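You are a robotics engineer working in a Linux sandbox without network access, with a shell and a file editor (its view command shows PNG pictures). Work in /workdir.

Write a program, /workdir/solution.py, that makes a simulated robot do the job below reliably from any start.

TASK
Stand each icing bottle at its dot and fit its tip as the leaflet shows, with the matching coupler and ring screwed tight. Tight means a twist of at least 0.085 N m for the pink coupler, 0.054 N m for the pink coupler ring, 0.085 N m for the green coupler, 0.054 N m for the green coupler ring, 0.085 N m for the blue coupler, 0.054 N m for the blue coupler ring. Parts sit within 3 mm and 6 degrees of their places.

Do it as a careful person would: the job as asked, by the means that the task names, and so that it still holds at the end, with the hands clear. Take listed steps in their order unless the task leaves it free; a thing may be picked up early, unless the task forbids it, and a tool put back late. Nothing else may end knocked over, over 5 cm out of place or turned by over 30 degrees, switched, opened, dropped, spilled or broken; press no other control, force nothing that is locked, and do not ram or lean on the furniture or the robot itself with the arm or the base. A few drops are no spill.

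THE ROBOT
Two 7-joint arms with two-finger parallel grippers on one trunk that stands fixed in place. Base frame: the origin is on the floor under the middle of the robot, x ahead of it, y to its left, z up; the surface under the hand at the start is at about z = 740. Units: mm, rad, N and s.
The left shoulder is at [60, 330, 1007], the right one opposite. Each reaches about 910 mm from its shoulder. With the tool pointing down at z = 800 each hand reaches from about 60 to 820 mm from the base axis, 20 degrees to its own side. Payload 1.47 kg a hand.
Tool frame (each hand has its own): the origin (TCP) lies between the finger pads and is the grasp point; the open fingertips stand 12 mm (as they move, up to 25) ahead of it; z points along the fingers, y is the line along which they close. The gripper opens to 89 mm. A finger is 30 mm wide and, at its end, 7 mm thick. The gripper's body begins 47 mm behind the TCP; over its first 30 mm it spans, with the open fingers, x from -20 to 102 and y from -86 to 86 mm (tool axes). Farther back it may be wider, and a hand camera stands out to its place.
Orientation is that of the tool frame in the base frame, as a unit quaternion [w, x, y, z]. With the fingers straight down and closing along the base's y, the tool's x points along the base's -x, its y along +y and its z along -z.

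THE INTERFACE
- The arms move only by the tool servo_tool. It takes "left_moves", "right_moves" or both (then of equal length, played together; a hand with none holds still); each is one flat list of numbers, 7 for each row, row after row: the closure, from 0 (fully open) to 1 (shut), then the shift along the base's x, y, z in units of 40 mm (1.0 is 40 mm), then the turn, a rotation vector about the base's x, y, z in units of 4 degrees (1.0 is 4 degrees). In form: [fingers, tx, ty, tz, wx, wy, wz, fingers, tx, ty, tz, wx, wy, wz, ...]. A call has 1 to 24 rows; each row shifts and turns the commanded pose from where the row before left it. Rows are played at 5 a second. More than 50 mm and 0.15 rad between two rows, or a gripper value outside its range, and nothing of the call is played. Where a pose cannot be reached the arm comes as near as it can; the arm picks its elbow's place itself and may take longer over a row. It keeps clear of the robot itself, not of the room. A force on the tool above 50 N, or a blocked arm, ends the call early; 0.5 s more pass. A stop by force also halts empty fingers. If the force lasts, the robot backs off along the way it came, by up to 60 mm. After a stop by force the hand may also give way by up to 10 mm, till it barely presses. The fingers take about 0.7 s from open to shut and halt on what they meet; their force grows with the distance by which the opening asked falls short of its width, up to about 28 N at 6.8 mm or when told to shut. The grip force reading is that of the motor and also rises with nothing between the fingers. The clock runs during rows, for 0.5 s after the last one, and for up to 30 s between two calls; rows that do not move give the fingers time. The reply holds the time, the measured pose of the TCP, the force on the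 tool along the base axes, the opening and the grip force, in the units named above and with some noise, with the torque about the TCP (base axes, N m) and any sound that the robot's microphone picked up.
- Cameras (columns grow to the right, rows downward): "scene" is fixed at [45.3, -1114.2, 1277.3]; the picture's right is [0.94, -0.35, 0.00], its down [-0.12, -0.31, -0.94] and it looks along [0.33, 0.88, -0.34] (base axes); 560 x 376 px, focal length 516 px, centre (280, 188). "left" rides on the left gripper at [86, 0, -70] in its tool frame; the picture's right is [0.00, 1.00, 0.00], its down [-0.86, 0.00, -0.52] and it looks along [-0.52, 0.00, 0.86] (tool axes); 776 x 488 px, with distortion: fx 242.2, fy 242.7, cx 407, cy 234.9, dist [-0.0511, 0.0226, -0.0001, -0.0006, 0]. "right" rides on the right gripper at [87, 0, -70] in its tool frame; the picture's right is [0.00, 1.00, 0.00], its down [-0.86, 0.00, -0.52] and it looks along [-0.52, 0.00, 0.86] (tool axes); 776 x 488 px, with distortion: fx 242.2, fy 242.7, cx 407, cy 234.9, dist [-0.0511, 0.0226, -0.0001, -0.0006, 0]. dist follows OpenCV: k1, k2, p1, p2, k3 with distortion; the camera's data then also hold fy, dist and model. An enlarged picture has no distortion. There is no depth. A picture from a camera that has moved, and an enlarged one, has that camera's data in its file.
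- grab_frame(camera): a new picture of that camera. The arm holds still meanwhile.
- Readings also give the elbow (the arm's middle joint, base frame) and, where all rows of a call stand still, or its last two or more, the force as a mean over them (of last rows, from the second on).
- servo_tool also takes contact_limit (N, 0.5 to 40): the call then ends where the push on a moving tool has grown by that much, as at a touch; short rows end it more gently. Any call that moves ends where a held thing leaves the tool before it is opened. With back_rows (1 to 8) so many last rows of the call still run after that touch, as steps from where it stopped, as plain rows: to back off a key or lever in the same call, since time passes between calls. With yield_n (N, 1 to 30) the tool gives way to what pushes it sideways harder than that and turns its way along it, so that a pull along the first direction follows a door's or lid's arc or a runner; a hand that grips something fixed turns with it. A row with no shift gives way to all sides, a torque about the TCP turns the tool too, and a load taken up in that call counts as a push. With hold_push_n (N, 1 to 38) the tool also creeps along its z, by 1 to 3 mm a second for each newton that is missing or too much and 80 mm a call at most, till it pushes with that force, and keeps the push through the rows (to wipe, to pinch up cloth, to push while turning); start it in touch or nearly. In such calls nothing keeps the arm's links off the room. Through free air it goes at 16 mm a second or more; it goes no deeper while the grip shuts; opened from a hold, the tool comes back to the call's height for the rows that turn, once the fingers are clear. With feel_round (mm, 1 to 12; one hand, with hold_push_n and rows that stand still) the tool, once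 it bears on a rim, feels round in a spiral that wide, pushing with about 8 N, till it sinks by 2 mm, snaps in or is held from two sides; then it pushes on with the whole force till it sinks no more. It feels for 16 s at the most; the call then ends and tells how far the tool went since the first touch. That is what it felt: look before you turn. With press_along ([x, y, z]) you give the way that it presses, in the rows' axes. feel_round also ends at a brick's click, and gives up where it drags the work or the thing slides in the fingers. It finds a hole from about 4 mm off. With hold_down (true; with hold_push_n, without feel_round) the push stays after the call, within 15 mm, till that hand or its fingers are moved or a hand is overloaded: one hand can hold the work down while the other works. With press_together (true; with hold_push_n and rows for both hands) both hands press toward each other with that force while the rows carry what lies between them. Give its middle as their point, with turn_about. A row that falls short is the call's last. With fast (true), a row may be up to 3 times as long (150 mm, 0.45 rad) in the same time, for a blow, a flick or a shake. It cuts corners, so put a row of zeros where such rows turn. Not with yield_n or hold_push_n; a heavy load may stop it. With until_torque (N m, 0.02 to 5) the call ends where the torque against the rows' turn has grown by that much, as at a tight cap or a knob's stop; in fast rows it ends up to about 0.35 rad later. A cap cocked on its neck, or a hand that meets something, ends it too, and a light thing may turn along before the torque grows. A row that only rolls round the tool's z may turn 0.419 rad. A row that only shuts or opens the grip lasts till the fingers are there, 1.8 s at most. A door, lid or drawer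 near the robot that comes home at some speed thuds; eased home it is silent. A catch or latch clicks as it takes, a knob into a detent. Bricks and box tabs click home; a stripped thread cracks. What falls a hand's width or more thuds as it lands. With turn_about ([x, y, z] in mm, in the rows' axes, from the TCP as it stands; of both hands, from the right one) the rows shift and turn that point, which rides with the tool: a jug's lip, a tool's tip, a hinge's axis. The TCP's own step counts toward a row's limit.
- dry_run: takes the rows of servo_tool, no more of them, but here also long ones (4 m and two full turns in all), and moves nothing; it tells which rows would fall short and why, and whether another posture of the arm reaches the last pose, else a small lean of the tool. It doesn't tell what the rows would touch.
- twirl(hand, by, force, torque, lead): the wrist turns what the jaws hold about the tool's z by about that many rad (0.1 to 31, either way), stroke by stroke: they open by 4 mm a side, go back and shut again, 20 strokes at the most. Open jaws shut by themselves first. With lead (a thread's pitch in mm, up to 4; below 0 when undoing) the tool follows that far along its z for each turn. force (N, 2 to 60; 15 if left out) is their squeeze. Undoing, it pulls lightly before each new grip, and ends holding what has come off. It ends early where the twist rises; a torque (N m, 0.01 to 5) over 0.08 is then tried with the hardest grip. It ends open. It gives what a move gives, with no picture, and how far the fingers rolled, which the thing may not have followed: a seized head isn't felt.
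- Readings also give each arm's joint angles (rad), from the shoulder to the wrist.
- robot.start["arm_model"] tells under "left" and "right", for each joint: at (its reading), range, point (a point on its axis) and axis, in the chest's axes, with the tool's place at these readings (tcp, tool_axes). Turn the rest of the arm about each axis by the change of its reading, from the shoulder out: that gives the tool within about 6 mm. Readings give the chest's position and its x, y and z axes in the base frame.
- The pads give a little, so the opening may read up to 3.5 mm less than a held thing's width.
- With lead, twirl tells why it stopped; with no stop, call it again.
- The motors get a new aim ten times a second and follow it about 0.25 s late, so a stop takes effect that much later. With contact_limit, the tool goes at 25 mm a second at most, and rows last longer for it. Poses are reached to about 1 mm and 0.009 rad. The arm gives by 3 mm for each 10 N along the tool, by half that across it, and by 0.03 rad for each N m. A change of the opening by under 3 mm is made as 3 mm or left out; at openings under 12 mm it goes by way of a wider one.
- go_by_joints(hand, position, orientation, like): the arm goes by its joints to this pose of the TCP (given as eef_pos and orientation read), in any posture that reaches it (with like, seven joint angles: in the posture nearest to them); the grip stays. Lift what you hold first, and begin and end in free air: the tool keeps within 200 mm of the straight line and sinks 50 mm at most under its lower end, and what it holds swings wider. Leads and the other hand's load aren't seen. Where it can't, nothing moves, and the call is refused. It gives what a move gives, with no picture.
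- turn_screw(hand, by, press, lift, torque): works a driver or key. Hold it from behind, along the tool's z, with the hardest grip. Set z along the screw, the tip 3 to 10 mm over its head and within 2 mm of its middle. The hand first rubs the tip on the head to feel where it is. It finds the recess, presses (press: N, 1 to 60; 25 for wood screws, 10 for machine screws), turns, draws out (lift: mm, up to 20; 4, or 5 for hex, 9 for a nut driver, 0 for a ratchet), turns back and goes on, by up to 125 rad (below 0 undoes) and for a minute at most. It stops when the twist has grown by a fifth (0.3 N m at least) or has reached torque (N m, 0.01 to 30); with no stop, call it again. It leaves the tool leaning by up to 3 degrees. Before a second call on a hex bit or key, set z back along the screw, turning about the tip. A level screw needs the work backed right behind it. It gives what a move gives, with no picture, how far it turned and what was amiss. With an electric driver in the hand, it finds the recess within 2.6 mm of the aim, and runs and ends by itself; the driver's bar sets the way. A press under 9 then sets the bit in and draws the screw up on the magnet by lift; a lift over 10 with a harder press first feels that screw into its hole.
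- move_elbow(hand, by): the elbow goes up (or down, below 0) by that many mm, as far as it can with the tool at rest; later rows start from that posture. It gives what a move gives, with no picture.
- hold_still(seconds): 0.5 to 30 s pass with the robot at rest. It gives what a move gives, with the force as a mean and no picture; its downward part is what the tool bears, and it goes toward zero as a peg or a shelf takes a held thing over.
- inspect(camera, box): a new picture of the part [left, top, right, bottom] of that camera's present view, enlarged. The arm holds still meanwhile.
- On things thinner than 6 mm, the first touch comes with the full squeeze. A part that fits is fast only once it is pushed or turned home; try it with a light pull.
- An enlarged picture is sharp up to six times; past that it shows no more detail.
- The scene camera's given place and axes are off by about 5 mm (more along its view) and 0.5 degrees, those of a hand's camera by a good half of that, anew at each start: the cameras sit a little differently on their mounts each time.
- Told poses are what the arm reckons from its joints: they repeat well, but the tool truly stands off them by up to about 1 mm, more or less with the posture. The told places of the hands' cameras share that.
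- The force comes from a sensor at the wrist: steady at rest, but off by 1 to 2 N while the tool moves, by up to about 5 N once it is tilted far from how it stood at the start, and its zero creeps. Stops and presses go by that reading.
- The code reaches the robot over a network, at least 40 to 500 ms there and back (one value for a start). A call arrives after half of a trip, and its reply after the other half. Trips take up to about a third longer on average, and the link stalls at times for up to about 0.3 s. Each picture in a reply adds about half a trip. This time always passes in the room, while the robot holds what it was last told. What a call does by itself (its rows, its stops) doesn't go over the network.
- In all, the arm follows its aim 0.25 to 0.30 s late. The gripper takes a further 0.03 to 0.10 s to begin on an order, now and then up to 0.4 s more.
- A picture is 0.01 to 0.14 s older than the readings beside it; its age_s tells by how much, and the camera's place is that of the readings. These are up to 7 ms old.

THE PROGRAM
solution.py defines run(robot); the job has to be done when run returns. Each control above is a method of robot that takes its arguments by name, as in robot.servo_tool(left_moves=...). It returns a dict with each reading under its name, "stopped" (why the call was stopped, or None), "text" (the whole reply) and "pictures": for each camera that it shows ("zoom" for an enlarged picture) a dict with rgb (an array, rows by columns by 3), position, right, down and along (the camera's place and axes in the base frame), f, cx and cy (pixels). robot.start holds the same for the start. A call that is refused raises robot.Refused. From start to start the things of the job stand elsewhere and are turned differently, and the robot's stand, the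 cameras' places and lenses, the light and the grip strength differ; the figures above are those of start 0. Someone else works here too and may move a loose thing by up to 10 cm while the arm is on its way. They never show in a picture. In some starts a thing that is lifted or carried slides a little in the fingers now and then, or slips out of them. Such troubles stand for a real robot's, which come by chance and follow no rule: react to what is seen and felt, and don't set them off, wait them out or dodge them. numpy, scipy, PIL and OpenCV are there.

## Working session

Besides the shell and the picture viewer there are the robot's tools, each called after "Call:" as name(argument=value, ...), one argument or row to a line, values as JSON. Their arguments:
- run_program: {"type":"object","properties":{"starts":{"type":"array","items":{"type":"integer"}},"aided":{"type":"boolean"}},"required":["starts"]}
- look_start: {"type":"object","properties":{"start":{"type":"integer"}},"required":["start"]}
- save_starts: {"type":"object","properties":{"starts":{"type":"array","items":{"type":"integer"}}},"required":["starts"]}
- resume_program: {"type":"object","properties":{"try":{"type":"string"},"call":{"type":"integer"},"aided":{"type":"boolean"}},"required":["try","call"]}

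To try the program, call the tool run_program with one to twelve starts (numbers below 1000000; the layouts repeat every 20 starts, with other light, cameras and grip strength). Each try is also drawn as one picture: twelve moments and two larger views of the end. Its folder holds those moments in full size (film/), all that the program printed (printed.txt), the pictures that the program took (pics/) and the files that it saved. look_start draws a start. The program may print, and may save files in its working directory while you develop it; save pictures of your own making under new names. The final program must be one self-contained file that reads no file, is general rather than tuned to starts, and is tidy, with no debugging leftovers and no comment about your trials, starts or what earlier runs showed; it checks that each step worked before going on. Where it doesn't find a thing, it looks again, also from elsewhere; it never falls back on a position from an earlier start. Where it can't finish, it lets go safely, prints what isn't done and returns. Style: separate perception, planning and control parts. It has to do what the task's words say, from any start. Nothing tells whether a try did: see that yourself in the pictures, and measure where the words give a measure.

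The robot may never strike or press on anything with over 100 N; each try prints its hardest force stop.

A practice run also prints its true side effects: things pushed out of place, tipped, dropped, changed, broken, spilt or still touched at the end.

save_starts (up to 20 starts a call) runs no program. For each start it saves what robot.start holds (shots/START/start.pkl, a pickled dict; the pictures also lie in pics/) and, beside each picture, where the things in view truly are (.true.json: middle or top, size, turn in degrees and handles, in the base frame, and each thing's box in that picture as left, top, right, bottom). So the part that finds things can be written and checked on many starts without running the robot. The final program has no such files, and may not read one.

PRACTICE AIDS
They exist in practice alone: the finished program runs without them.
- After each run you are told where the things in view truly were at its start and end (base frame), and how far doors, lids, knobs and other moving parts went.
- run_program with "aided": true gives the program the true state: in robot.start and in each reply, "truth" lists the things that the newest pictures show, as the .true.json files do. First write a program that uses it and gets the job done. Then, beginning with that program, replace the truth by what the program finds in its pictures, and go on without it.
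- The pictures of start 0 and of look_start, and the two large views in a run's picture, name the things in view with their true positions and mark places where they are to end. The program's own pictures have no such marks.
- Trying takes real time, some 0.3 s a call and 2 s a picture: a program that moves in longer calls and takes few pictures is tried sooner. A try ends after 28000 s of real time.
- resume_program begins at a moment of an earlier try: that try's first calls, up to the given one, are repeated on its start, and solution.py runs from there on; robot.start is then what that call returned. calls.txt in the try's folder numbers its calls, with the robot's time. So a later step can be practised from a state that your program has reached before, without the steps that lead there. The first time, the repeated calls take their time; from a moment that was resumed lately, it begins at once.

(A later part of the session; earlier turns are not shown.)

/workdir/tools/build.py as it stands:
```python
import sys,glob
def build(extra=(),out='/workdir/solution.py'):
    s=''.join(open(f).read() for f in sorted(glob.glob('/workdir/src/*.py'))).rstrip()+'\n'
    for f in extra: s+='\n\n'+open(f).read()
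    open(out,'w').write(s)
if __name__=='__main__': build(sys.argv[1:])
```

```bash
cd /workdir && cat src/00_head.py src/40_planning.py
```

```text
"""Stand three icing bottles at their dots and fit each with its coupler, tip and ring.

The file has five parts: geometry, models of the things, perception, planning and control,
followed by the job that ties them together. Lengths are in mm, angles in rad.
"""
import copy
import itertools
import math
from dataclasses import dataclass, replace

import cv2
import numpy as np
from scipy.optimize import least_squares
from scipy.spatial import cKDTree
from scipy.spatial.transform import Rotation

TABLE = 740.0
FULL_OPENING = 88.9
EYE = np.array([86.0, 0.0, -70.0])   # the place of a hand's camera in the tool frame
UP = np.array([0.0, 0.0, 1.0])
COLOURS = ("pink", "green", "blue")
LEAFLET_TIPS = {"pink": "gold", "green": "copper", "blue": "steel"}
LEAFLET_STEPS = ("bottle", "coupler", "tip", "ring")


class Trouble(Exception):
    """A step did not work out; the job looks again and makes a new attempt."""



# ======================================================================================
# Planning: which hand takes a part, how it holds it, and along which way
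# ======================================================================================

class Reach:
    """Where one arm can hold its hand."""
    UPPER, FORE, HAND, WRIST = 299.0, 354.0, 247.0, 76.0
    LENGTH, ROLL = 649.0, 2.6

    def __init__(self, shoulder):
        self.shoulder = shoulder

    def wrist(self, stance):
        along = stance.pose.axes[:, 2]
        behind = stance.point - self.HAND * along
        aside = np.cross(along, np.cross(behind - self.shoulder, along))
        return behind - self.WRIST * aside / np.linalg.norm(aside)

    def spare(self, stance):
        """How much farther the arm could stretch; nothing where it is cramped or its wrist would flip over."""
        span = self.wrist(stance) - self.shoulder
        length = np.linalg.norm(span)
        if span[0] < 70 or not 140 < length < self.LENGTH:
            return 0.0
        dip = math.acos((length ** 2 + self.FORE ** 2 - self.UPPER ** 2) / (2 * length * self.FORE))
        forearm = rotation([0, 0, bearing(span)]) @ rotation([0, dip - math.asin(span[2] / length), 0])
        ahead, aside, up = stance.pose.axes[:, 2] @ forearm
        return self.LENGTH - length if ahead < math.cos(0.4) and abs(math.atan2(aside, -up)) < 1.4 else 0.0

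    def outward(self, point):
        return bearing(point - self.shoulder)

    def headings(self, point, first=None, count=24):
        """Those of `count` evenly spread headings to which the wrist can roll at this point."""
        outward = self.outward(point)
        rolls = wrapped((0 if first is None else first - outward) + np.arange(count) * 2 * math.pi / count)
        return outward + rolls[np.abs(rolls) < self.ROLL]


class Linkage:
    """The joints of one arm. The robot moves them as little as it can, which tells where the elbow will go."""

    def __init__(self, model, chest):
        self.zero, self.axes = np.array(model["at"]), np.array(model["axis"])
        self.points = np.array(model["point"]) + chest
        self.tool = Pose(np.array(model["tcp"]) + chest, np.transpose(model["tool_axes"]))

    def _posture(self, angles):
        """The tool's pose, its Jacobian (m and rad), and how far the elbow stands out to its own side."""
        link, points, axes = Pose(), [], []
        for point, axis, angle in zip(self.points, self.axes, angles - self.zero):
            points.append(link.outward(point))
            axes.append(link.axes @ axis)
            turn = rotation(axis * angle)
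            link = link @ Pose(point - turn @ point, turn)
        tool = link @ self.tool
        jacobian = np.hstack([np.cross(axes, tool.origin - points) / 1000, axes]).T
        return tool, jacobian, points[3][1] * np.sign(points[0][1])

    def _moved(self, angles, goal):
        for _ in range(2):
            tool, jacobian, _ = self._posture(angles)
            error = np.concatenate([(goal.origin - tool.origin) / 1000, rotation_vector(goal.axes @ tool.axes.T)])
            angles = angles + jacobian.T @ np.linalg.solve(jacobian @ jacobian.T + 1e-3 * np.eye(6), error)
        return angles

    def sway(self, angles, stances):
        """How far the elbow stands out at most while the hand goes through the stances."""
        postures = itertools.accumulate((stance.pose for stance in stances), self._moved, initial=angles)
        return max(self._posture(posture)[2] for posture in postures)

    def tucked(self, angles):
        """Joint angles for the same pose of the tool with the elbow a little farther in."""
        tool, jacobian, _ = self._posture(angles)
        idle = 0.15 * np.linalg.svd(jacobian)[2][-1]
        return self._moved(min(angles + idle, angles - idle, key=lambda posture: self._posture(posture)[2]), tool)


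@dataclass(frozen=True)
class Grasp:
    """One way for one hand to take a part."""
    side: str
    stance: Stance
    opening: float
    cost: float
    true: bool   # across the part's middle and square to its axis

    def resembles(self, other):
        mine, theirs = self.stance, other.stance
        return (self.side == other.side and np.linalg.norm(mine.point - theirs.point) < 15
                and abs(mine.heading - theirs.heading) < 0.6 and abs(mine.tilt - theirs.tilt) < 0.4)


@dataclass(frozen=True)
class Transfer:
    """A grasp, and the stance in which the part is let go: on its berth or, without one, on the table."""
    grasp: Grasp
    setting: Stance
    cost: float
    berth: Berth = None


def cheapest(options, count=None):
    """The workable ones among the grasps or transfers, best first."""
    return sorted((option for option in options if option.cost < math.inf), key=lambda option: option.cost)[:count]


def box_gaps(points, pose, boxes):
    """How far each box, given in the frame of the pose, is from the table and from the nearest point."""
    local = pose.inward(points)
    local = local[np.all((local > boxes[:, 0].min(0) - 40) & (local < boxes[:, 1].max(0) + 40), axis=1), None]
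    outside = np.maximum(np.maximum(boxes[:, 0] - local, local - boxes[:, 1]), 0)
    nearest = np.sqrt(np.min(np.sum(outside ** 2, axis=2), axis=0, initial=40 ** 2))
    return np.minimum(nearest, bottoms(pose, boxes) - TABLE)


def bottoms(pose, boxes):
    return pose.origin[2] + np.minimum(boxes[:, 0] * pose.axes[2], boxes[:, 1] * pose.axes[2]).sum(1)


def out_of_sight(stance, points):
    """The share of the points that lie near or past the edge of the hand's picture, or behind its fingers."""
    x, y, z = (stance.pose.inward(points) - EYE).T
    return 1 - np.mean((-0.1 * z < -x) & (-x < 0.85 * z) & (np.abs(y) < np.hypot(x, z)))


def fingertip_stance(spot, heading, tilt, width, ground):
    """The stance in which the fingertips close on the spot, with their lower corner clear of the ground."""
    for aside in np.clip(12 * tilt, -9, 9) * np.array([0, 0.3, 0.6, 1]):
        pinch = [-aside, 0, fingertip_reach(width) - 6]
        stance = Stance(spot - Stance(np.zeros(3), heading, tilt).pose.outward(pinch), heading, tilt)
        short = ground + 2 - bottoms(stance.pose, hand_boxes(width)[:8]).min()
        if short <= 0:
            return stance
    return stance.shifted(UP * short)


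def grip_stance(part, heading, tilt, rise=0.0):
    spot = part.pose.outward(UP * (part.grip + rise))
    return fingertip_stance(spot, heading, tilt, part.kind.width, part.skin[:, 2].min())


def slant(hold):
    """The tilt of the hand at which the part that it holds stands upright."""
    return math.atan2(hold.axes[0, 2], -hold.axes[2, 2])


def setting_stance(hold, point, heading):
    """The stance that stands a held part upright with its foot on the point."""
    return Stance(point - Stance(np.zeros(3), heading, slant(hold)).pose.outward(hold.origin), heading, slant(hold))


def leaning_stances(part, grasp, lean):
    """The stances that put a part back at this lean, on the table or just above it, after a swing of the hand."""
    hold = grasp.pose.inverse() @ part.pose
    for tilt in {wrapped(slant(hold) + lean), wrapped(slant(hold) - lean)}:
        hand = Stance(np.zeros(3), grasp.heading, tilt).pose
        skin = (hand @ hold).outward(part.solid.skin)
        drop = max(0, skin[:, 2].min() + 2 - bottoms(hand, hand_boxes(part.kind.width + 12)[:8]).min())
        if drop < 9:
            offset = [*skin.mean(0)[:2], skin[:, 2].min() - drop]
            yield Stance(np.array([*part.middle[:2], TABLE]) - offset, grasp.heading, tilt)


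def square_heading(hold, yaw):
    """A heading at which the sides of the held part lie along the yaw."""
    return yaw - (setting_stance(hold, np.zeros(3), 0.0).pose @ hold).yaw


class Planner:
    TILTS = np.radians([0, 15, 30, 45, 60, -15, -30, -45])
    MARGINS = np.array([1.5, 4, 6, 6] * 2 + [8] * 6)  # for each of the hand's boxes
    HOVER = 22.0

    def __init__(self, scene, reaches):
        self.scene, self.reaches = scene, reaches

    def obstacles(self, without=None):
        return np.concatenate([pose.outward(body.skin) for body, pose in self.scene.things(without)]
                              + [self.scene.fixtures])

    def effort(self, side, stance, opening, points, rise=115):
        """How awkward a stance is, from which the hand also has to rise; infinite if it will not do."""
        if not -0.85 < stance.tilt < 1.4:
            return math.inf
        reach = self.reaches[side]
        spare = min(reach.spare(stance), reach.spare(stance.shifted(UP * rise)))
        if spare < 8 or (stance.tilt and reach.wrist(stance)[1] > max(self.scene.wall - 150, stance.point[1])):
            return math.inf
        gaps = box_gaps(points, stance.pose, hand_boxes(opening))
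        if np.any(gaps < self.MARGINS):
            return math.inf
        roll = abs(stance.heading - reach.outward(stance.point))
        return np.sum(self.MARGINS / gaps) * 2 + 60 / spare + 5 * abs(stance.tilt) + 0.3 * roll

    # ---- taking ----

    def grasp(self, side, stance, width, points, true):
        """The grasp in this stance, with as much play between the fingers as there is room for."""
        for play, penalty in ((18, 0), (10, 3)):
            effort = self.effort(side, stance, width + play, points)
            if effort < math.inf:
                break
        return Grasp(side, stance, width + play, effort + penalty, true)

    def true_grasps(self, part, points):
        for side, reach in self.reaches.items():
            if part.lies:
                headings = reach.headings(part.middle, bearing(part.pose.axes[:, 2]), 2)
            else:
                headings = reach.headings(part.middle, *((part.pose.yaw, 4) if part.solid.square else ()))
            for heading, tilt in itertools.product(headings, self.TILTS[:5] if part.stands else self.TILTS):
                stance = grip_stance(part, heading, tilt)
                if box_gaps(part.skin, stance.pose, hand_boxes(part.kind.width)[8:]).min() > 4:
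                    yield self.grasp(side, stance, part.kind.width, points, True)

    def rough_grasps(self, part, points):
        """Grasps for a part in a tight spot: any way round, and with the fingers perhaps off its middle."""
        skin = part.skin
        for side, reach in self.reaches.items():
            for heading in reach.headings(part.middle, bearing(part.pose.axes[:, 2]), 36):
                frame = Pose.upright(part.middle, heading)
                along, across, _ = frame.inward(skin).T
                width, leeway = np.ptp(across), max(np.ptp(along) / 2 - 15, 12.5)
                if width > 66:
                    continue
                for share, tilt in itertools.product((0, -0.7, 0.7, -1, 1), (0, -0.15, 0.15, -0.4, 0.4)):
                    spot = frame.outward([share * leeway, across.min() + width / 2, -4])
                    stance = fingertip_stance(spot, heading, tilt, width, skin[:, 2].min())
                    grasp = self.grasp(side, stance, width, points, False)
                    yield replace(grasp, cost=grasp.cost + 4 * abs(share) + width / 10)

    # ---- moving on ----

    def homings(self, part, grasps, points):
        """The transfers that take a part to its berth; of grasps that hold it alike, only the best counts."""
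        berth, tried = self.scene.berth(part), set()
        for grasp in grasps:
            hold = grasp.stance.pose.inverse() @ part.pose
            manner = grasp.side, round(math.degrees(slant(hold)) / 5)
            if manner in tried:
                continue
            tried.add(manner)
            square = () if berth.yaw is None else (square_heading(hold, berth.yaw), 4)
            rise, options = max(berth.lead_in + self.HOVER, TABLE + 125 - berth.point[2]), []
            for heading in self.reaches[grasp.side].headings(berth.point, *square):
                setting = setting_stance(hold, berth.point, heading)
                effort = self.effort(grasp.side, setting, part.kind.width + 12, points, rise)
                turn = 0.4 * abs(heading - grasp.stance.heading)
                options.append(Transfer(grasp, setting, grasp.cost + effort + turn, berth))
            yield from cheapest(options, 1)

    def rightings(self, part, grasps, points):
        """The transfers that stand a fallen part up where it lies; one that is upside down goes onto its side."""
        if self.scene.room_at(part.middle[None], points)[0] < part.solid.radius + 15:
            return
        leans = np.radians([0, part.kind.rights / 2, part.kind.rights] if part.lies else [90, 100, 110])
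        for grasp, (penalty, lean) in itertools.product(grasps, enumerate(leans)):
            for setting in leaning_stances(part, grasp.stance, lean):
                effort = self.effort(grasp.side, setting, part.kind.width + 12, points)
                yield Transfer(grasp, setting, grasp.cost + effort + 5 * penalty)

    def advances(self, part, grasps, points):
        direct = part.stands or (part.lies and not part.kind.rights)
        return cheapest((self.homings if direct else self.rightings)(part, grasps, points), 8)

    def open_spots(self, place, points):
        """Roomy spots, spread over the table and away from the place; those that both hands reach come first."""
        spots = self.scene.bare[::3]
        distances = [np.linalg.norm((spots - reach.shoulder)[:, :2], axis=1) for reach in self.reaches.values()]
        room, chosen = self.scene.room_at(spots, points), [place]
        costs = np.abs(np.min(distances, axis=0) - 470) + np.max(distances, axis=0) / 4 + 4 * np.maximum(90 - room, 0)
        for _ in range(10):
            costs = costs + 1e4 * (np.linalg.norm((spots - chosen[-1])[:, :2], axis=1) < 80)
            chosen.append(spots[np.argmin(costs)])
        return chosen[1:]

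    def shifts(self, part, grasps, points):
        """The transfers that move a part, as it stands or lies, to an open spot."""
        foot = np.array([*part.middle[:2], part.skin[:, 2].min()])
        spots = self.open_spots(foot, points)
        for side, reach in self.reaches.items():
            for grasp in cheapest((grasp for grasp in grasps if grasp.side == side), 2):
                for penalty, spot in enumerate(spots):
                    for heading in reach.headings(spot, count=12):
                        turn = heading - grasp.stance.heading
                        point = spot + rotation([0, 0, turn]) @ (grasp.stance.point - foot)
                        setting = Stance(point, heading, grasp.stance.tilt)
                        effort = self.effort(side, setting, grasp.opening, points)
                        yield Transfer(grasp, setting, grasp.cost + effort + 0.4 * abs(turn) + 0.3 * penalty)

    def drags(self, part, points):
        """The transfers in which the shut fingers press on a fallen part and draw it into the open."""
        top = np.array([*part.middle[:2], part.skin[:, 2].max() + fingertip_reach(0)])
        for side, reach in self.reaches.items():
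            for heading in reach.headings(top):
                start, way = Stance(top, heading), rotation([0, 0, heading])[:, 0] * 55
                room = [self.scene.room_at(part.skin + way * share, points).min() for share in (0, 0.5, 1)]
                if room[0] < room[1] and room[2] > 12:
                    effort = sum(self.effort(side, stance, 0, points) for stance in (start, start.shifted(way)))
                    lengthwise = part.solid.square * abs(way @ part.pose.axes[:, 2]) / 3   # would not tip it
                    cost = effort + 300 / room[2] + lengthwise
                    yield Transfer(Grasp(side, start, 0, 0, False), start.shifted(way), cost)

    def helps(self, part, shift, points):
        """Whether the part can be advanced from where the shift leaves it."""
        moved = copy.copy(part)
        moved.pose = shift.setting.pose @ shift.grasp.stance.pose.inverse() @ part.pose
        return bool(self.advances(moved, cheapest(self.true_grasps(moved, points), 40), points))

    def transfers(self, part, stances, busy):
        """The ways to move the part on, best first.

        A part goes home at once if it stands, or if it is too top-heavy to be stood up on the
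        table. Otherwise it is righted. Where neither can be done, it is first shifted to a better spot.
        One that is askew, or lies so that the fingers keep missing it, is first drawn aside.
        """
        def extra(grasp):
            detour = (grasp.side != busy) + 0.4 * abs(grasp.stance.heading - stances[grasp.side].heading)
            return detour + 4 * sum(map(grasp.resembles, part.misses))

        def ranked(grasps):
            return cheapest(replace(grasp, cost=grasp.cost + extra(grasp)) for grasp in grasps)

        points = self.obstacles(without=part)
        if part.askew or (len(part.misses) > 2 and not part.stands):
            yield from cheapest(self.drags(part, points), 8)
        grasps = [] if part.askew else ranked(self.true_grasps(part, points))
        yield from self.advances(part, grasps, points)
        shifts = cheapest(self.shifts(part, grasps, points), 150)
        yield from itertools.islice((shift for shift in shifts if self.helps(part, shift, points)), 8)
        yield from cheapest(self.shifts(part, grasps or ranked(self.rough_grasps(part, points)), points), 8)
        yield from () if part.stands else cheapest(self.drags(part, points), 8)

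    # ---- getting about ----

    def route(self, side, start, goal, opening, part=None, hold=None):
        """Stances that take the hand, and what it holds, up, across and down to the goal."""
        reach, points, boxes = self.reaches[side], self.obstacles(without=part), hand_boxes(opening)
        if part:
            skin = hold.outward(part.solid.skin)
            boxes = np.concatenate([boxes, [[skin.min(0), skin.max(0)]]])
        loose = [other.skin[:, 2].max() for other in self.scene.placed(without=part) if not other.mounted]
        floor = max(loose + [TABLE + 35]) + 20
        detours = itertools.product(range(0, 260, 20), (0, 80, 160, -80))
        for rise, pull in sorted(detours, key=lambda detour: detour[0] + abs(detour[1])):
            first, last = (end.shifted(UP * max(0, floor + rise - bottoms(end.pose, boxes).min()))
                           for end in (start, goal))
            middle = Stance((first.point + last.point) / 2 - [pull, 0, 0], (first.heading + last.heading) / 2,
                            0.0 if pull else (first.tilt + last.tilt) / 2)
            way = first.steps_to(middle, 20, 0.15) + middle.steps_to(last, 20, 0.15)
            if all(reach.spare(stance) > 0 and box_gaps(points, stance.pose, boxes).min() > 15 for stance in way):
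                return [first, middle, last, goal] if pull else [first, last, goal]
        raise Trouble("there is no clear way for the hand")

    def elbow_room(self, side):
        """How far the elbow may stand out; until the room has been seen, no farther than the shoulder."""
        shoulder = abs(self.reaches[side].shoulder[1])
        if self.scene.wall is None:
            return shoulder + 15
        return np.clip(self.scene.wall - 135, shoulder + 10, shoulder + 150) if side == "left" else shoulder + 150

    def parking(self, side):
        """A stance out of the other hand's way and well above everything."""
        reach = self.reaches[side]
        aside = min(570.0, self.scene.wall - 140) if side == "left" else -570.0
        ahead = math.sqrt(max(330 ** 2 - (aside - reach.shoulder[1]) ** 2, 0))
        return Stance(np.array([reach.shoulder[0] + ahead, aside, TABLE + 270]), 0.0)

    def plumb(self, side):
        """A stance high over the table in which the upper arm stands about upright."""
        shoulder = self.reaches[side].shoulder
        heading = -0.5 * np.sign(shoulder[1])
        return Stance(shoulder + rotation([0, 0, heading]) @ [425, 0, TABLE + 300 - shoulder[2]], heading)

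    def nearer_first(self, place, busy):
        return sorted(self.reaches,
                      key=lambda side: flat_distance(place, self.reaches[side].shoulder) - 120 * (side == busy))

    def above(self, side, place, height):
        """The point at that height over the table, as near to the place as the arm comfortably reaches."""
        shoulder = self.reaches[side].shoulder
        share = np.clip(flat_distance(place, shoulder), 330, 600) / flat_distance(place, shoulder)
        return np.array([*(shoulder + (place - shoulder) * share)[:2], TABLE + height])

    def stand_views(self, busy):
        """Sides and stances from which to see the three stacks, with the camera on the side of the dots."""
        pose = self.scene.stand_pose
        side = self.nearer_first(pose.origin, busy)[0]
        point = self.above(side, pose.origin, 225)
        for turn in (0, 0.8, -0.8):
            heading = min(self.reaches[side].headings(point),
                          key=lambda heading: abs(wrapped(heading - pose.yaw + math.pi / 2 - turn)))
            yield side, Stance(point, heading)

    def lookouts(self, side):
        """Stances from which one hand sees its half of the table from all sides."""
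        sign = 1 if side == "left" else -1
        for roll, x, y, z in ((135, 460, 230, 260), (81, 480, 130, 190), (27, 450, 250, 160),
                              (-27, 480, 200, 250), (-81, 460, 300, 200), (-135, 430, 220, 160)):
            point = np.array([x, sign * y, TABLE + z], float)
            yield Stance(point, self.reaches[side].outward(point) - sign * math.radians(roll))

    def search_stances(self, place, busy):
        """Sides, stances and radii from which to look for something that was last seen at the place."""
        sides = self.nearer_first(place, busy)
        for roll, height, radius in ((0, 220, 220), (1.6, 250, 300), (-1.6, 250, 400)):
            point = self.above(sides[0], place, height)
            yield sides[0], Stance(point, self.reaches[sides[0]].outward(point) + roll), radius
        for side in sides:
            for stance in self.lookouts(side):
                yield side, stance, 1000

    def overlook(self, part, busy):
        """The side and the upright stance for a close look at a loose part, along its axis if it lies."""
        points, axis, options = self.obstacles(), bearing(part.pose.axes[:, 2]), []
        places = part.middle, part.middle + 80 * unit([300, 0, TABLE] - part.middle)
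        for (side, reach), place, height in itertools.product(self.reaches.items(), places, (100, 140, 190, 240)):
            point = self.above(side, place, height)
            for heading in reach.headings(point, axis, 12):
                stance = Stance(point, heading)
                cost = self.effort(side, stance, FULL_OPENING, points, 0) + 3 * (side != busy)
                cost += np.linalg.norm(point - part.middle) / 10 + 15 * part.lies * abs(math.sin(heading - axis))
                options.append((cost + 100 * out_of_sight(stance, part.skin), side, stance))
        return min(options, key=lambda option: option[0])[1:]

    def twirling(self, part, side, present):
        """The side and the upright stance for screwing the part down; the hand at work if it reaches well."""
        stances = {side: grip_stance(part, present.heading, 0.0, 2)}
        for other, reach in self.reaches.items():
            stances.setdefault(other, grip_stance(part, reach.outward(part.middle), 0.0, 2))
        best = max(stances, key=lambda s: min(self.reaches[s].spare(stances[s].shifted(UP * 60)), 12) + (s == side))
        return best, stances[best]
```

```bash
cd /workdir && cat src/50_control.py
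```

```text
# ======================================================================================
# Control: one arm with its gripper and its camera
# ======================================================================================

class Arm:
    def __init__(self, robot, side):
        self.robot, self.side, self.reading = robot, side, robot.start
        self.linkage = Linkage(robot.start["arm_model"][side], robot.start["chest position"])
        self.reach = Reach(self.linkage.points[0])
        self.camera = Camera(robot.start["pictures"][side], self.pose)
        self.opening = self.width   # asked of the fingers
        self.hold = None            # the pose of the held part in the tool frame
        self.taken_at = None        # the stance in which it was taken
        self._adopt_pose()

    def _read(self, name):
        return self.reading[f"{self.side}_{name}"]

    @property
    def pose(self):
        w, x, y, z = self._read("orientation")
        return Pose(self._read("eef_pos"), Rotation.from_quat([x, y, z, w]).as_matrix())

    @property
    def width(self):
        return self._read("width")

    @property
    def weight(self):
        return -self._read("wrist_force")[2]

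    @property
    def loaded(self):
        return self.opening == 0 and self.width > 6

    @property
    def upright(self):
        return abs(self.stance.tilt) < 0.15

    @property
    def angles(self):
        return np.array(self._read("joint angles"))

    @property
    def wound(self):
        """Whether the two swivels of the shoulder have drifted against each other toward their stops."""
        return max(abs(self.angles[[0, 2]])) > 2.2

    def _adopt_pose(self):
        """Take the measured pose as the one that further rows start from."""
        self._aim = pose = self.pose
        rolled = self.reach.outward(pose.origin) + self.angles[6] * (1 if self.side == "left" else -1)
        heading = rolled + wrapped(bearing(pose.axes[:, 1]) + math.pi / 2 - rolled)
        forward = pose.axes[:, 2] @ [math.cos(heading), math.sin(heading), 0]
        self.stance = Stance(pose.origin, heading, math.atan2(forward, -pose.axes[2, 2]))

    def _rows(self, stances, turn_limit):
        """The rows that lead through the stances, and the pose in which they end."""
        closure, rows, aim = float(np.clip(1 - self.opening / FULL_OPENING, 0, 1)), [], self._aim
        for stance in stances:
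            turn = rotation_vector(stance.pose.axes @ aim.axes.T)
            turn *= turn_limit / max(np.linalg.norm(turn), turn_limit)
            rows += [closure, *map(float, (stance.point - aim.origin) / 40), *map(float, np.degrees(turn) / 4)]
            aim = Pose(stance.point, rotation(turn) @ aim.axes)
        return {f"{self.side}_moves": rows}, aim

    def _command(self, control, **arguments):
        try:
            self.reading = getattr(self.robot, control)(**arguments)
        except self.robot.Refused as refusal:
            raise Trouble(f"{control} was refused: {refusal}") from refusal

    def _play(self, stances, **options):
        """Play one row for each stance; returns why the robot stopped early, or None."""
        for first in range(0, len(stances), 24):
            batch = stances[first:first + 24]
            rows, aim = self._rows(batch, 0.145)
            self._command("servo_tool", **rows, **options)
            self.stance, self._aim = batch[-1], aim
            if self.reading["stopped"] or np.linalg.norm(self.pose.origin - self.stance.point) > 8:
                self._adopt_pose()
                return self.reading["stopped"] or "the arm fell short"
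        return None

    def steps(self, goals, shift, turn):
        legs = zip([self.stance, *goals], goals)
        return [stance for start, goal in legs for stance in start.steps_to(goal, shift, turn)]

    def can_follow(self, goals):
        rows, _ = self._rows(self.steps(goals, 300, 1.5)[:24], math.pi)
        try:
            return "every row is in reach" in self.robot.dry_run(**rows)["text"]
        except self.robot.Refused:
            return False

    def follow(self, goals):
        """Move through the stances in straight lines, pausing at each."""
        stances, last = [], self.stance
        for goal in goals:
            if np.linalg.norm(goal.point - last.point) > 0.01 or (goal.heading, goal.tilt) != (last.heading, last.tilt):
                stances += last.steps_to(goal, 36, 0.13) + [goal]
            last = goal
        stopped = self._play(stances + [last]) if stances else None
        if stopped:
            raise Trouble(stopped)

    def settle(self, stance, spot=(0, 0, 0)):
        """Go to the stance and take out the remaining error at a spot of the tool frame."""
        self.follow([stance])
        for _ in range(3):
            error = stance.pose.outward(spot) - self.pose.outward(spot)
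            if np.abs(error).max() < 0.4:
                break
            self.follow([self.stance.shifted(0.7 * error)])

    def lower(self, depth, force, step):
        """Sink by `depth` in steps of this size; returns whether a touch of that force ended it."""
        goal = self.stance.shifted(-UP * depth)
        stopped = self._play(self.stance.steps_to(goal, step, 1) + [goal], contact_limit=force)
        if stopped and "changed by as much as was asked" not in stopped:
            raise Trouble(stopped)
        return bool(stopped)

    def wipe(self, goal, force):
        """Move to the goal while pressing down with this force."""
        self._play(self.stance.steps_to(goal, 5, 1), hold_push_n=force)
        self._adopt_pose()

    def set_opening(self, opening):
        if abs(opening - self.opening) > 0.5:
            self.opening = opening
            self._play([self.stance])

    def regrip(self):
        """Let shutting fingers come to rest; returns whether they have met anything."""
        self._play([self.stance] * 4)
        return self.loaded

    def holds(self, part):
        """Whether the fingers are closed across the part's middle."""
        return self.loaded and abs(self.width - part.kind.width) < 4

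    def twirl(self, angle, pitch, torque):
        """Screw what is between the fingers; returns whether the torque was met."""
        self._command("twirl", hand=self.side, by=angle, force=15, torque=torque, lead=math.copysign(pitch, angle))
        self.opening = self.width
        self._adopt_pose()
        return "rose to the torque" in (self.reading["stopped"] or "")

    def elbow_sway(self, goals):
        return self.linkage.sway(self.angles, self.steps(goals, 25, 0.15))

    def _take_posture(self, angles):
        """With the hand where it is, bring the joints near these angles."""
        try:
            self._command("go_by_joints", hand=self.side, position=self._read("eef_pos"),
                          orientation=self._read("orientation"), like=angles.tolist())
        except Trouble:
            self._command("move_elbow", hand=self.side, by=150)
        self._adopt_pose()

    def unwind(self):
        """Turn the shoulder's swivels back; with an upright upper arm this hardly moves the hand."""
        self._command("move_elbow", hand=self.side, by=150)
        self._take_posture(self.angles * [0, 0, 0, 1, 0, 1, 0])

    def tuck_elbow(self, goals, room):
        """With the hand at rest, swing the elbow in until it will keep within `room` on the way to the goals."""
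        stances, postures = self.steps(goals, 25, 0.15), [self.angles]
        sways = [self.linkage.sway(postures[0], stances)]
        while sways[-1] > room and len(postures) < 15:
            postures.append(self.linkage.tucked(postures[-1]))
            sways.append(self.linkage.sway(postures[-1], stances))
        if np.argmin(sways) > 0:
            self._take_posture(postures[np.argmin(sways)])

    def look(self, points=None):
        """A view from the hand's camera, enlarged round the points if there are any."""
        if points is None:
            picture = self.robot.grab_frame(camera=self.side)["pictures"][self.side]
        else:
            box = self.camera.box_around(self.pose, points)
            picture = self.robot.inspect(camera=self.side, box=box)["pictures"]["zoom"]
        return View(picture, self.camera, self.pose.origin, self.width)
```

```bash
cd /workdir && sed -n 1,330p src/60_job.py
```

```text
# ======================================================================================
# The job
# ======================================================================================

class Job:
    ATTEMPTS = 16

    def __init__(self, robot):
        self.arms = {side: Arm(robot, side) for side in ("right", "left")}
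        self.arm = self.arms["right"]   # the one at work; the other is parked
        self.scene = Scene()
        self.planner = Planner(self.scene, {side: arm.reach for side, arm in self.arms.items()})

    # ---- getting about ----

    def go(self, way):
        """Follow a way that begins in free air, with the elbow clear of the wall also for work at its end."""
        arm, room = self.arm, self.planner.elbow_room(self.arm.side)
        work = [way[-1].shifted(-UP * 50), way[-1].shifted(UP * 50)]
        if arm.elbow_sway(way + work) > room:
            arm.follow(way[:1])
            way = way[1:]
            arm.tuck_elbow(way + work, room - 5)
        if arm.elbow_sway(way + work) > room:   # the way across has to be taken in stages
            for stop in arm.steps(way[:-1], 150, 0.7):
                arm.tuck_elbow([stop], room - 5)
                arm.follow([stop])
            way = way[-1:]
            arm.tuck_elbow(way + work, room - 5)
        arm.follow(way)

    def travel(self, goal, part=None):
        arm = self.arm
        opening = max(arm.width, arm.opening)
        if arm.wound and not part:
            self.go(self.planner.route(arm.side, arm.stance, self.planner.plumb(arm.side), opening))
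            arm.unwind()
        self.go(self.planner.route(arm.side, arm.stance, goal, opening, part, arm.hold))

    def use(self, side):
        if side != self.arm.side:
            self.travel(self.planner.parking(self.arm.side))
            self.arm = self.arms[side]
        return self.arm

    def move_to_look(self, side, stance):
        """Bring a wide open hand to the stance; returns whether it got there."""
        try:
            self.use(side).opening = FULL_OPENING
            self.travel(stance)
        except Trouble:
            return False
        return True

    # ---- looking ----

    def look_round(self, side, rise):
        """Views of one hand's half of the table; they also calibrate its camera."""
        arm = self.arm = self.arms[side]
        lookouts, views = [stance.shifted(UP * rise) for stance in self.planner.lookouts(side)], []
        for stance in lookouts if lookouts[0].heading * arm.stance.heading > 0 else lookouts[::-1]:
            self.go([arm.stance, stance])
            views.append(arm.look())
        level_colours(arm.camera, views)
        if not calibrate(arm.camera, views):
            raise Trouble("the table top is not to be made out")
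        return views

    def survey(self, rise):
        """Look over the table with both hands and find everything."""
        scene, right, left = self.scene, self.arms["right"], self.arms["left"]
        if rise:
            self.arm = left
            self.go([left.stance, Stance(self.planner.above("left", left.reach.shoulder + [1, 0, 0], 300), 0.0)])
        views = self.look_round("right", rise)
        self.go([right.stance, self.planner.parking("right")])
        views += self.look_round("left", rise)
        found = find_stand(views)
        if not found:
            raise Trouble("the stand is not to be seen")
        scene.stand, scene.stand_pose = found
        for part in scene.parts:
            matches = find_part(views, part, scene, scene.stand_pose.origin, 560)
            part.pose, part.lost = matches[0].pose if matches else None, not matches
        scene.map_table(views)

    def examine(self, part):
        """Look closely at a loose part; returns its match, which gives its pose if it convinces."""
        view = self.arm.look(margin_round(part.skin, 20 if part.lost else 12))
        match = match_near(view, part, part.pose, self.scene.things(without=part), 8)
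        if part.lost or match.edges < 0.45:
            other = match_any_way_up(view, part, self.scene)
            match = other if other.edges > match.edges + (0 if part.lost else 0.08) else match
        if convincing(part, match):
            part.pose = match.pose
        return match

    def pose_in_stand(self, part):
        """Look closely at the part's place in the stand: its pose if it is there, otherwise None."""
        seat = self.scene.seat(part)
        view = self.arm.look(margin_round(seat.outward(part.solid.skin), 12))
        match = match_seated(view, part, seat, self.scene.things(without=part))
        return match.pose if convincing(part, match) else None

    def height_over_seat(self, part):
        pose = self.pose_in_stand(part)
        if pose is None:
            raise Trouble("it is not to be seen in its place")
        part.pose = pose
        return pose.origin[2] - self.scene.seat(part).origin[2]

    def check_stand(self):
        """Look at the stand and its stacks; what all views contradict is put right in the scene."""
        scene, views, looks = self.scene, [], 0
        doubtful, poses = scene.stack_tops(), {}
        for side, stance in self.planner.stand_views(self.arm.side):
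            if not self.move_to_look(side, stance):
                continue
            views.append(self.arm.look())
            if not scene.follow_stand(views):
                continue
            looks += 1
            poses = {part: self.pose_in_stand(part) for part in doubtful}
            doubtful = [part for part in doubtful if (poses[part] is not None) != part.mounted]
            if not doubtful:
                return
        if looks < 2:
            raise Trouble("the stand is not to be seen")
        for part in doubtful:
            part.mounted, part.lost, part.done = not part.mounted, part.mounted, False
            part.pose = poses[part] or part.pose

    def identify(self, part):
        """Look from close above at what may be the lost part, until it is clear how it stands or lies."""
        for _ in range(3):
            before = part.pose
            side, stance = self.planner.overlook(part, self.arm.side)
            self.move_to_look(side, stance)
            match = self.examine(part)
            if abs(before.axes[:, 2] @ part.pose.axes[:, 2]) > 0.85:
                break
        return match

    def search(self, part):
        """Look for a part from above its last place, and then from everywhere."""
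        scene, doubtful = self.scene, []
        last = scene.stand_pose.origin if part.pose is None else part.middle
        for side, stance, radius in self.planner.search_stances(last, self.arm.side):
            if not self.move_to_look(side, stance):
                continue
            view = self.arm.look()
            scene.review(view)
            for sighting in find_part([view], part, scene, last, radius, True, [place for place, _ in doubtful])[:2]:
                part.pose = sighting.pose
                match = self.identify(part)
                if convincing(part, match):
                    part.lost = part.askew = False
                    return
                doubtful.append((part.middle, match))
        painted = [match for _, match in doubtful if match.painted]
        if not painted:
            raise Trouble("it is not to be seen")
        part.pose, part.lost, part.askew = max(painted, key=lambda match: match.score).pose, False, True

    # ---- taking ----

    def choose(self, part):
        """The best transfer that the arm confirms it can make."""
        stances = {side: arm.stance for side, arm in self.arms.items()}
        for plan in self.planner.transfers(part, stances, self.arm.side):
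            grasp, lifted = plan.grasp.stance, plan.grasp.stance.shifted(UP * 100)
            over = plan.setting.shifted(UP * (plan.berth.lead_in + Planner.HOVER if plan.berth else 100))
            if self.use(plan.grasp.side).can_follow([lifted, grasp, lifted, over, plan.setting]):
                return plan
        part.lost = True
        raise Trouble("neither hand can take it")

    def approach(self, part):
        """Hover over the part until a close look bears out the plan for taking it."""
        plan = self.choose(part)
        for _ in range(4):
            self.arm.opening = max(plan.grasp.opening, part.kind.width + 10)
            self.travel(plan.grasp.stance.shifted(UP * (part.solid.height - part.grip + 41)))
            if part.askew:
                return plan
            self.scene.review(self.arm.look())
            if not convincing(part, self.examine(part)):
                part.lost = True
                raise Trouble("it is not where it was")
            former, plan = plan, self.choose(part)
            if plan.grasp.resembles(former.grasp):
                return plan
        raise Trouble("it does not keep its place")

    def straddle(self, part, stance, opening):
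        """From above the part, bring the open fingers down on both sides of it."""
        arm = self.arm
        arm.opening = opening
        clear = part.skin[:, 2].max() - bottoms(stance.pose, hand_boxes(opening)).min() + 8
        arm.follow([stance.at_height(arm.stance.height), stance.shifted(UP * clear)])
        if arm.lower(clear - 3, 6, 5):
            raise Trouble("the fingers met something on the way down")
        arm.settle(stance)

    def take(self, part, grasp):
        arm = self.arm
        part.misses.append(grasp)
        self.straddle(part, grasp.stance, grasp.opening)
        arm.set_opening(0)
        if not (arm.holds(part) if grasp.true else arm.loaded):
            raise Trouble("the fingers did not close on it")
        hold = arm.pose.inverse() @ part.pose
        if grasp.true:
            view = arm.look(margin_round(part.skin, 8))
            match = match_gripped(view, part, part.pose, self.scene.things(without=part))
            if not convincing(part, match):
                raise Trouble("it does not look right between the fingers")
            hold, planned = view.hand.inverse() @ match.pose, hold
            if abs(hold.origin[0] - planned.origin[0]) > 6:
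                raise Trouble("the grip is off its middle")
            part.pose = match.pose
        arm.hold, arm.taken_at, part.misses = hold, arm.stance, []

    def drag(self, part, plan):
        """Press on the part with shut fingers and draw it along the table."""
        arm, start = self.arm, plan.grasp.stance
        arm.set_opening(0)
        arm.follow([start.at_height(arm.stance.height), start.shifted(UP * 25)])
        if arm.lower(32, 4, 2):
            arm.wipe(plan.setting.at_height(arm.stance.height), 8)
        arm.follow([arm.stance.shifted(UP * 40)])
        part.pose, part.lost, part.misses = part.pose.shifted(plan.setting.point - start.point), True, []

    # ---- setting down ----

    def sight(self, part, berth):
        """Measure the held part and its place in one picture; returns the berth as seen."""
        arm, scene = self.arm, self.scene
        base = scene.below(part)[-1] if scene.below(part) else None
        part.pose = arm.pose @ arm.hold
        target = margin_round(berth.point[None] + UP * berth.lead_in, 25 if base else 70)
        view = arm.look(np.concatenate([margin_round(part.skin, 8), target, target - UP * 20]))
        match = match_held(view, part, part.pose, scene.things(without=part))
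        if not convincing(part, match):
            raise Trouble("it does not look right between the fingers")
        part.pose, arm.hold = match.pose, view.hand.inverse() @ match.pose
        if base:
            match = match_near(view, base, base.pose, scene.things(without=base), 4)
            if not convincing(base, match):
                raise Trouble(f"the {base.name} is not in its place")
            scene.centre_stack(part.colour, match.pose.origin)
        else:
            match = scene.match_stand([view], Pose(berth.point))
            if match.edges < 0.35:
                raise Trouble("the stand is not in its place")
            scene.move_stand(match.pose)
        return scene.berth(part)

    def ease_in(self, part, berth):
        """Lower the held part from just above its lead-in; returns whether it has arrived on the berth."""
        arm, touch, weight = self.arm, part.kind.touch, self.arm.weight

        def height():
            return (arm.pose @ arm.hold).origin[2] - berth.point[2]

        if berth.lead_in > 15:
            arm.lower(berth.lead_in - 2, touch, 4)
        for force in (touch, 2 * touch):   # the firmer push takes it past an edge
            arm.lower(height() + 4, force, 1.5)
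            if height() < 2.2:
                return True
        arm.follow([arm.stance.shifted(UP * 6)])
        caught = arm.weight > weight + 1.1   # on its thread, so that the bottle comes along
        if caught:
            arm.lower(12, touch, 1.5)
        return caught

    def mount(self, part, berth, setting):
        """Carry the held part to its place, ease it in and let go."""
        arm = self.arm
        over = UP * (berth.lead_in + Planner.HOVER)
        self.travel(setting.shifted(over), part)
        for _ in range(3):
            seen = self.sight(part, berth)
            heading = setting.heading
            if seen.yaw is not None:
                heading += wrapped(square_heading(arm.hold, seen.yaw) - heading, math.pi / 2)
            setting = setting_stance(arm.hold, seen.point, heading)
            arm.follow([setting.shifted(over)])
            arm.settle(setting.shifted(UP * (berth.lead_in + 4)), arm.hold.origin)
            arrived = self.ease_in(part, seen)
            part.pose = arm.pose @ arm.hold
            if not arm.holds(part):
                raise Trouble("it left the fingers")
            if arrived:
                self.let_go(part)
                part.pose, part.mounted = Pose.upright(seen.point, part.pose.yaw), True
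                return
            arm.follow([arm.stance.at_height(setting.height + over[2])])
        raise Trouble("it will not go in")

    def set_down(self, part, stance):
        """Carry the held part to above the stance, lower it until it is borne, and let go."""
        height = Planner.HOVER + part.solid.height / 2   # it may have slid down between the fingers
        self.travel(stance.shifted(UP * height), part)
        self.arm.lower(height + 3, part.kind.touch, 2)
        self.let_go(part)
        part.lost = True

    def let_go(self, part):
        arm = self.arm
        if arm.hold is not None:
            part.pose, arm.hold = arm.pose @ arm.hold, None
        arm.set_opening(max(arm.width, part.kind.width) + 12)

    def withdraw(self, part):
        """Rise until the fingertips are well above the part."""
        arm = self.arm
        lowest = bottoms(arm.stance.pose, hand_boxes(arm.width)).min()
        arm.follow([arm.stance.shifted(UP * max(part.skin[:, 2].max() + 15 - lowest, 0))])

    # ---- screwing ----

    def hover_over(self, part):
        """Bring an upright hand above a part in the stand; returns how far above its seat the part is."""
        if flat_distance(self.arm.stance.point, part.middle) < 50:
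            self.withdraw(part)
        side, stance = self.planner.twirling(part, self.arm.side, self.arm.stance)
```

```bash
cd /workdir && sed -n 330,800p src/60_job.py
```

```text
        side, stance = self.planner.twirling(part, self.arm.side, self.arm.stance)
        self.use(side).opening = part.kind.width + 16
        self.travel(stance.shifted(UP * 60))
        return self.height_over_seat(part)

    def screw(self, part, angle):
        """Turn a part that sits on its thread; returns whether the wrist met the twist that is asked."""
        side, stance = self.planner.twirling(part, self.arm.side, self.arm.stance)
        if side == self.arm.side and np.linalg.norm(stance.point - self.arm.stance.point) < 8 and self.arm.upright:
            self.arm.settle(stance)
        else:
            self.hover_over(part)
            stance = grip_stance(part, self.arm.stance.heading, 0.0, 2)
            self.straddle(part, stance, part.kind.width + 16)
        tight = self.arm.twirl(angle, part.kind.pitch, part.kind.twist * (1 if angle > 0 else 2))
        if self.arm.width < part.kind.width + 4:
            self.let_go(part)
        self.withdraw(part)
        return tight

    def secure(self, part):
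        """Tighten a mounted part if it has a thread, and see that it is down on its seat."""
        kind = part.kind
        tight = self.screw(part, 19) if kind.pitch else True
        if flat_distance(self.arm.stance.point, part.middle) < 50:
            self.withdraw(part)
            height = self.height_over_seat(part)
        else:
            height = self.hover_over(part)
        if height < 3.5 and tight:
            part.pose, part.done = Pose.upright(self.scene.seat(part).origin, part.pose.yaw), True
            return
        if tight or height > kind.entry - kind.seat - 2:
            if kind.pitch:
                self.screw(part, -15)
                self.height_over_seat(part)
            part.mounted = False
            raise Trouble("it stands too high")
        raise Trouble("it is not tight yet")

    # ---- the steps ----

    def advance(self, part):
        """Bring the part home, or at least one stage nearer to it."""
        if part.lost:
            self.search(part)
        if not part.mounted:
            plan = self.approach(part)
            if not plan.grasp.opening:
                self.drag(part, plan)
                return
            self.take(part, plan.grasp)
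            if not plan.berth:
                self.set_down(part, plan.setting)
                self.withdraw(part)
                return
            self.mount(part, plan.berth, plan.setting)
        self.secure(part)

    def empty_hand(self, part):
        """Put back what is still in the hand, open the fingers and rise clear."""
        arm = self.arm
        if arm.hold is not None:
            part.lost = True
            if arm.regrip():
                self.set_down(part, arm.taken_at)
        if arm.hold is not None or arm.opening < part.kind.width:
            self.let_go(part)
        if part.pose is not None and flat_distance(arm.stance.point, part.middle) < 100:
            self.withdraw(part)

    def attempt(self, label, step, *arguments):
        """Run a step and report its trouble, also with a picture that cannot be used; returns whether it worked."""
        try:
            step(*arguments)
        except (Trouble, ValueError, cv2.error) as trouble:
            print(f"{label}: {trouble}")
            return False
        return True

    def recover(self, part):
        if not any(self.attempt(part.name, self.empty_hand, part) for _ in range(3)):
            self.attempt(part.name, self.arm.lower, self.arm.stance.height - TABLE, part.kind.touch, 4)
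            self.let_go(part)
            self.attempt(part.name, self.withdraw, part)
        self.attempt("stand", self.check_stand)

    def next_part(self):
        return next((part for part in self.scene.parts if not part.done and part.attempts < self.ATTEMPTS
                     and all(other.done for other in self.scene.below(part))), None)

    def run(self):
        if not any(self.attempt("survey", self.survey, rise) for rise in (0, 20, 40)):
            return
        while self.next_part():
            while part := self.next_part():
                part.attempts += 1
                if not self.attempt(part.name, self.advance, part):
                    self.recover(part)
            self.attempt("stand", self.check_stand)
        self.attempt("hand", self.travel, self.arm.stance.at_height(TABLE + 290))


def run(robot):
    job = Job(robot)
    job.run()
    undone = [part.name for part in job.scene.parts if not part.done]
    print("Not done: " + ", ".join(undone) if undone else "All three bottles are fitted.")
```

```bash
cd /workdir && python tools/build.py && grep -c "" solution.py && grep -n "pickle\|open(\|truth" solution.py; awk 'length>120' src/*.py; python -c "import solution"; cat dev/story.sh; cat dev/check.py | head -50
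```

```text
2104
#!/bin/bash
# condensed story of troubles in a run folder
for d in "$@"; do echo == $d; grep -E "PRINT|search|choose|advance|Trace" $d/detail.txt | awk '/PRINT/{f=1} f{print} /done=True/{f=0}' | awk '/choose/{c=$0;next} {if(c&&c!~/home=True/)print c; c=""; if($0!~/done=False/)print}' | sed -E "s/cpu.*//; s/ [0-9]+s\]/]/; s/ +/ /g; s/\.[0-9]//g; s/PRINT //; s/home=False //" | uniq -f1 | cut -c1-130; done
import sys,glob,pickle,re,numpy as np
"""summary of a batch from the logs: check.py glob"""
for d in sorted(glob.glob(sys.argv[1])):
    D=open(d+'/detail.txt').read()
    print(d[-12:],[re.sub(r' \d+s\] PRINT','',l)[:70] for l in D.split('\n') if 'PRINT' in l and 'All three' not in l or 'STOP' in l or 'SOUND' in l or 'REFUSED' in l or 'Traceback' in l])
```

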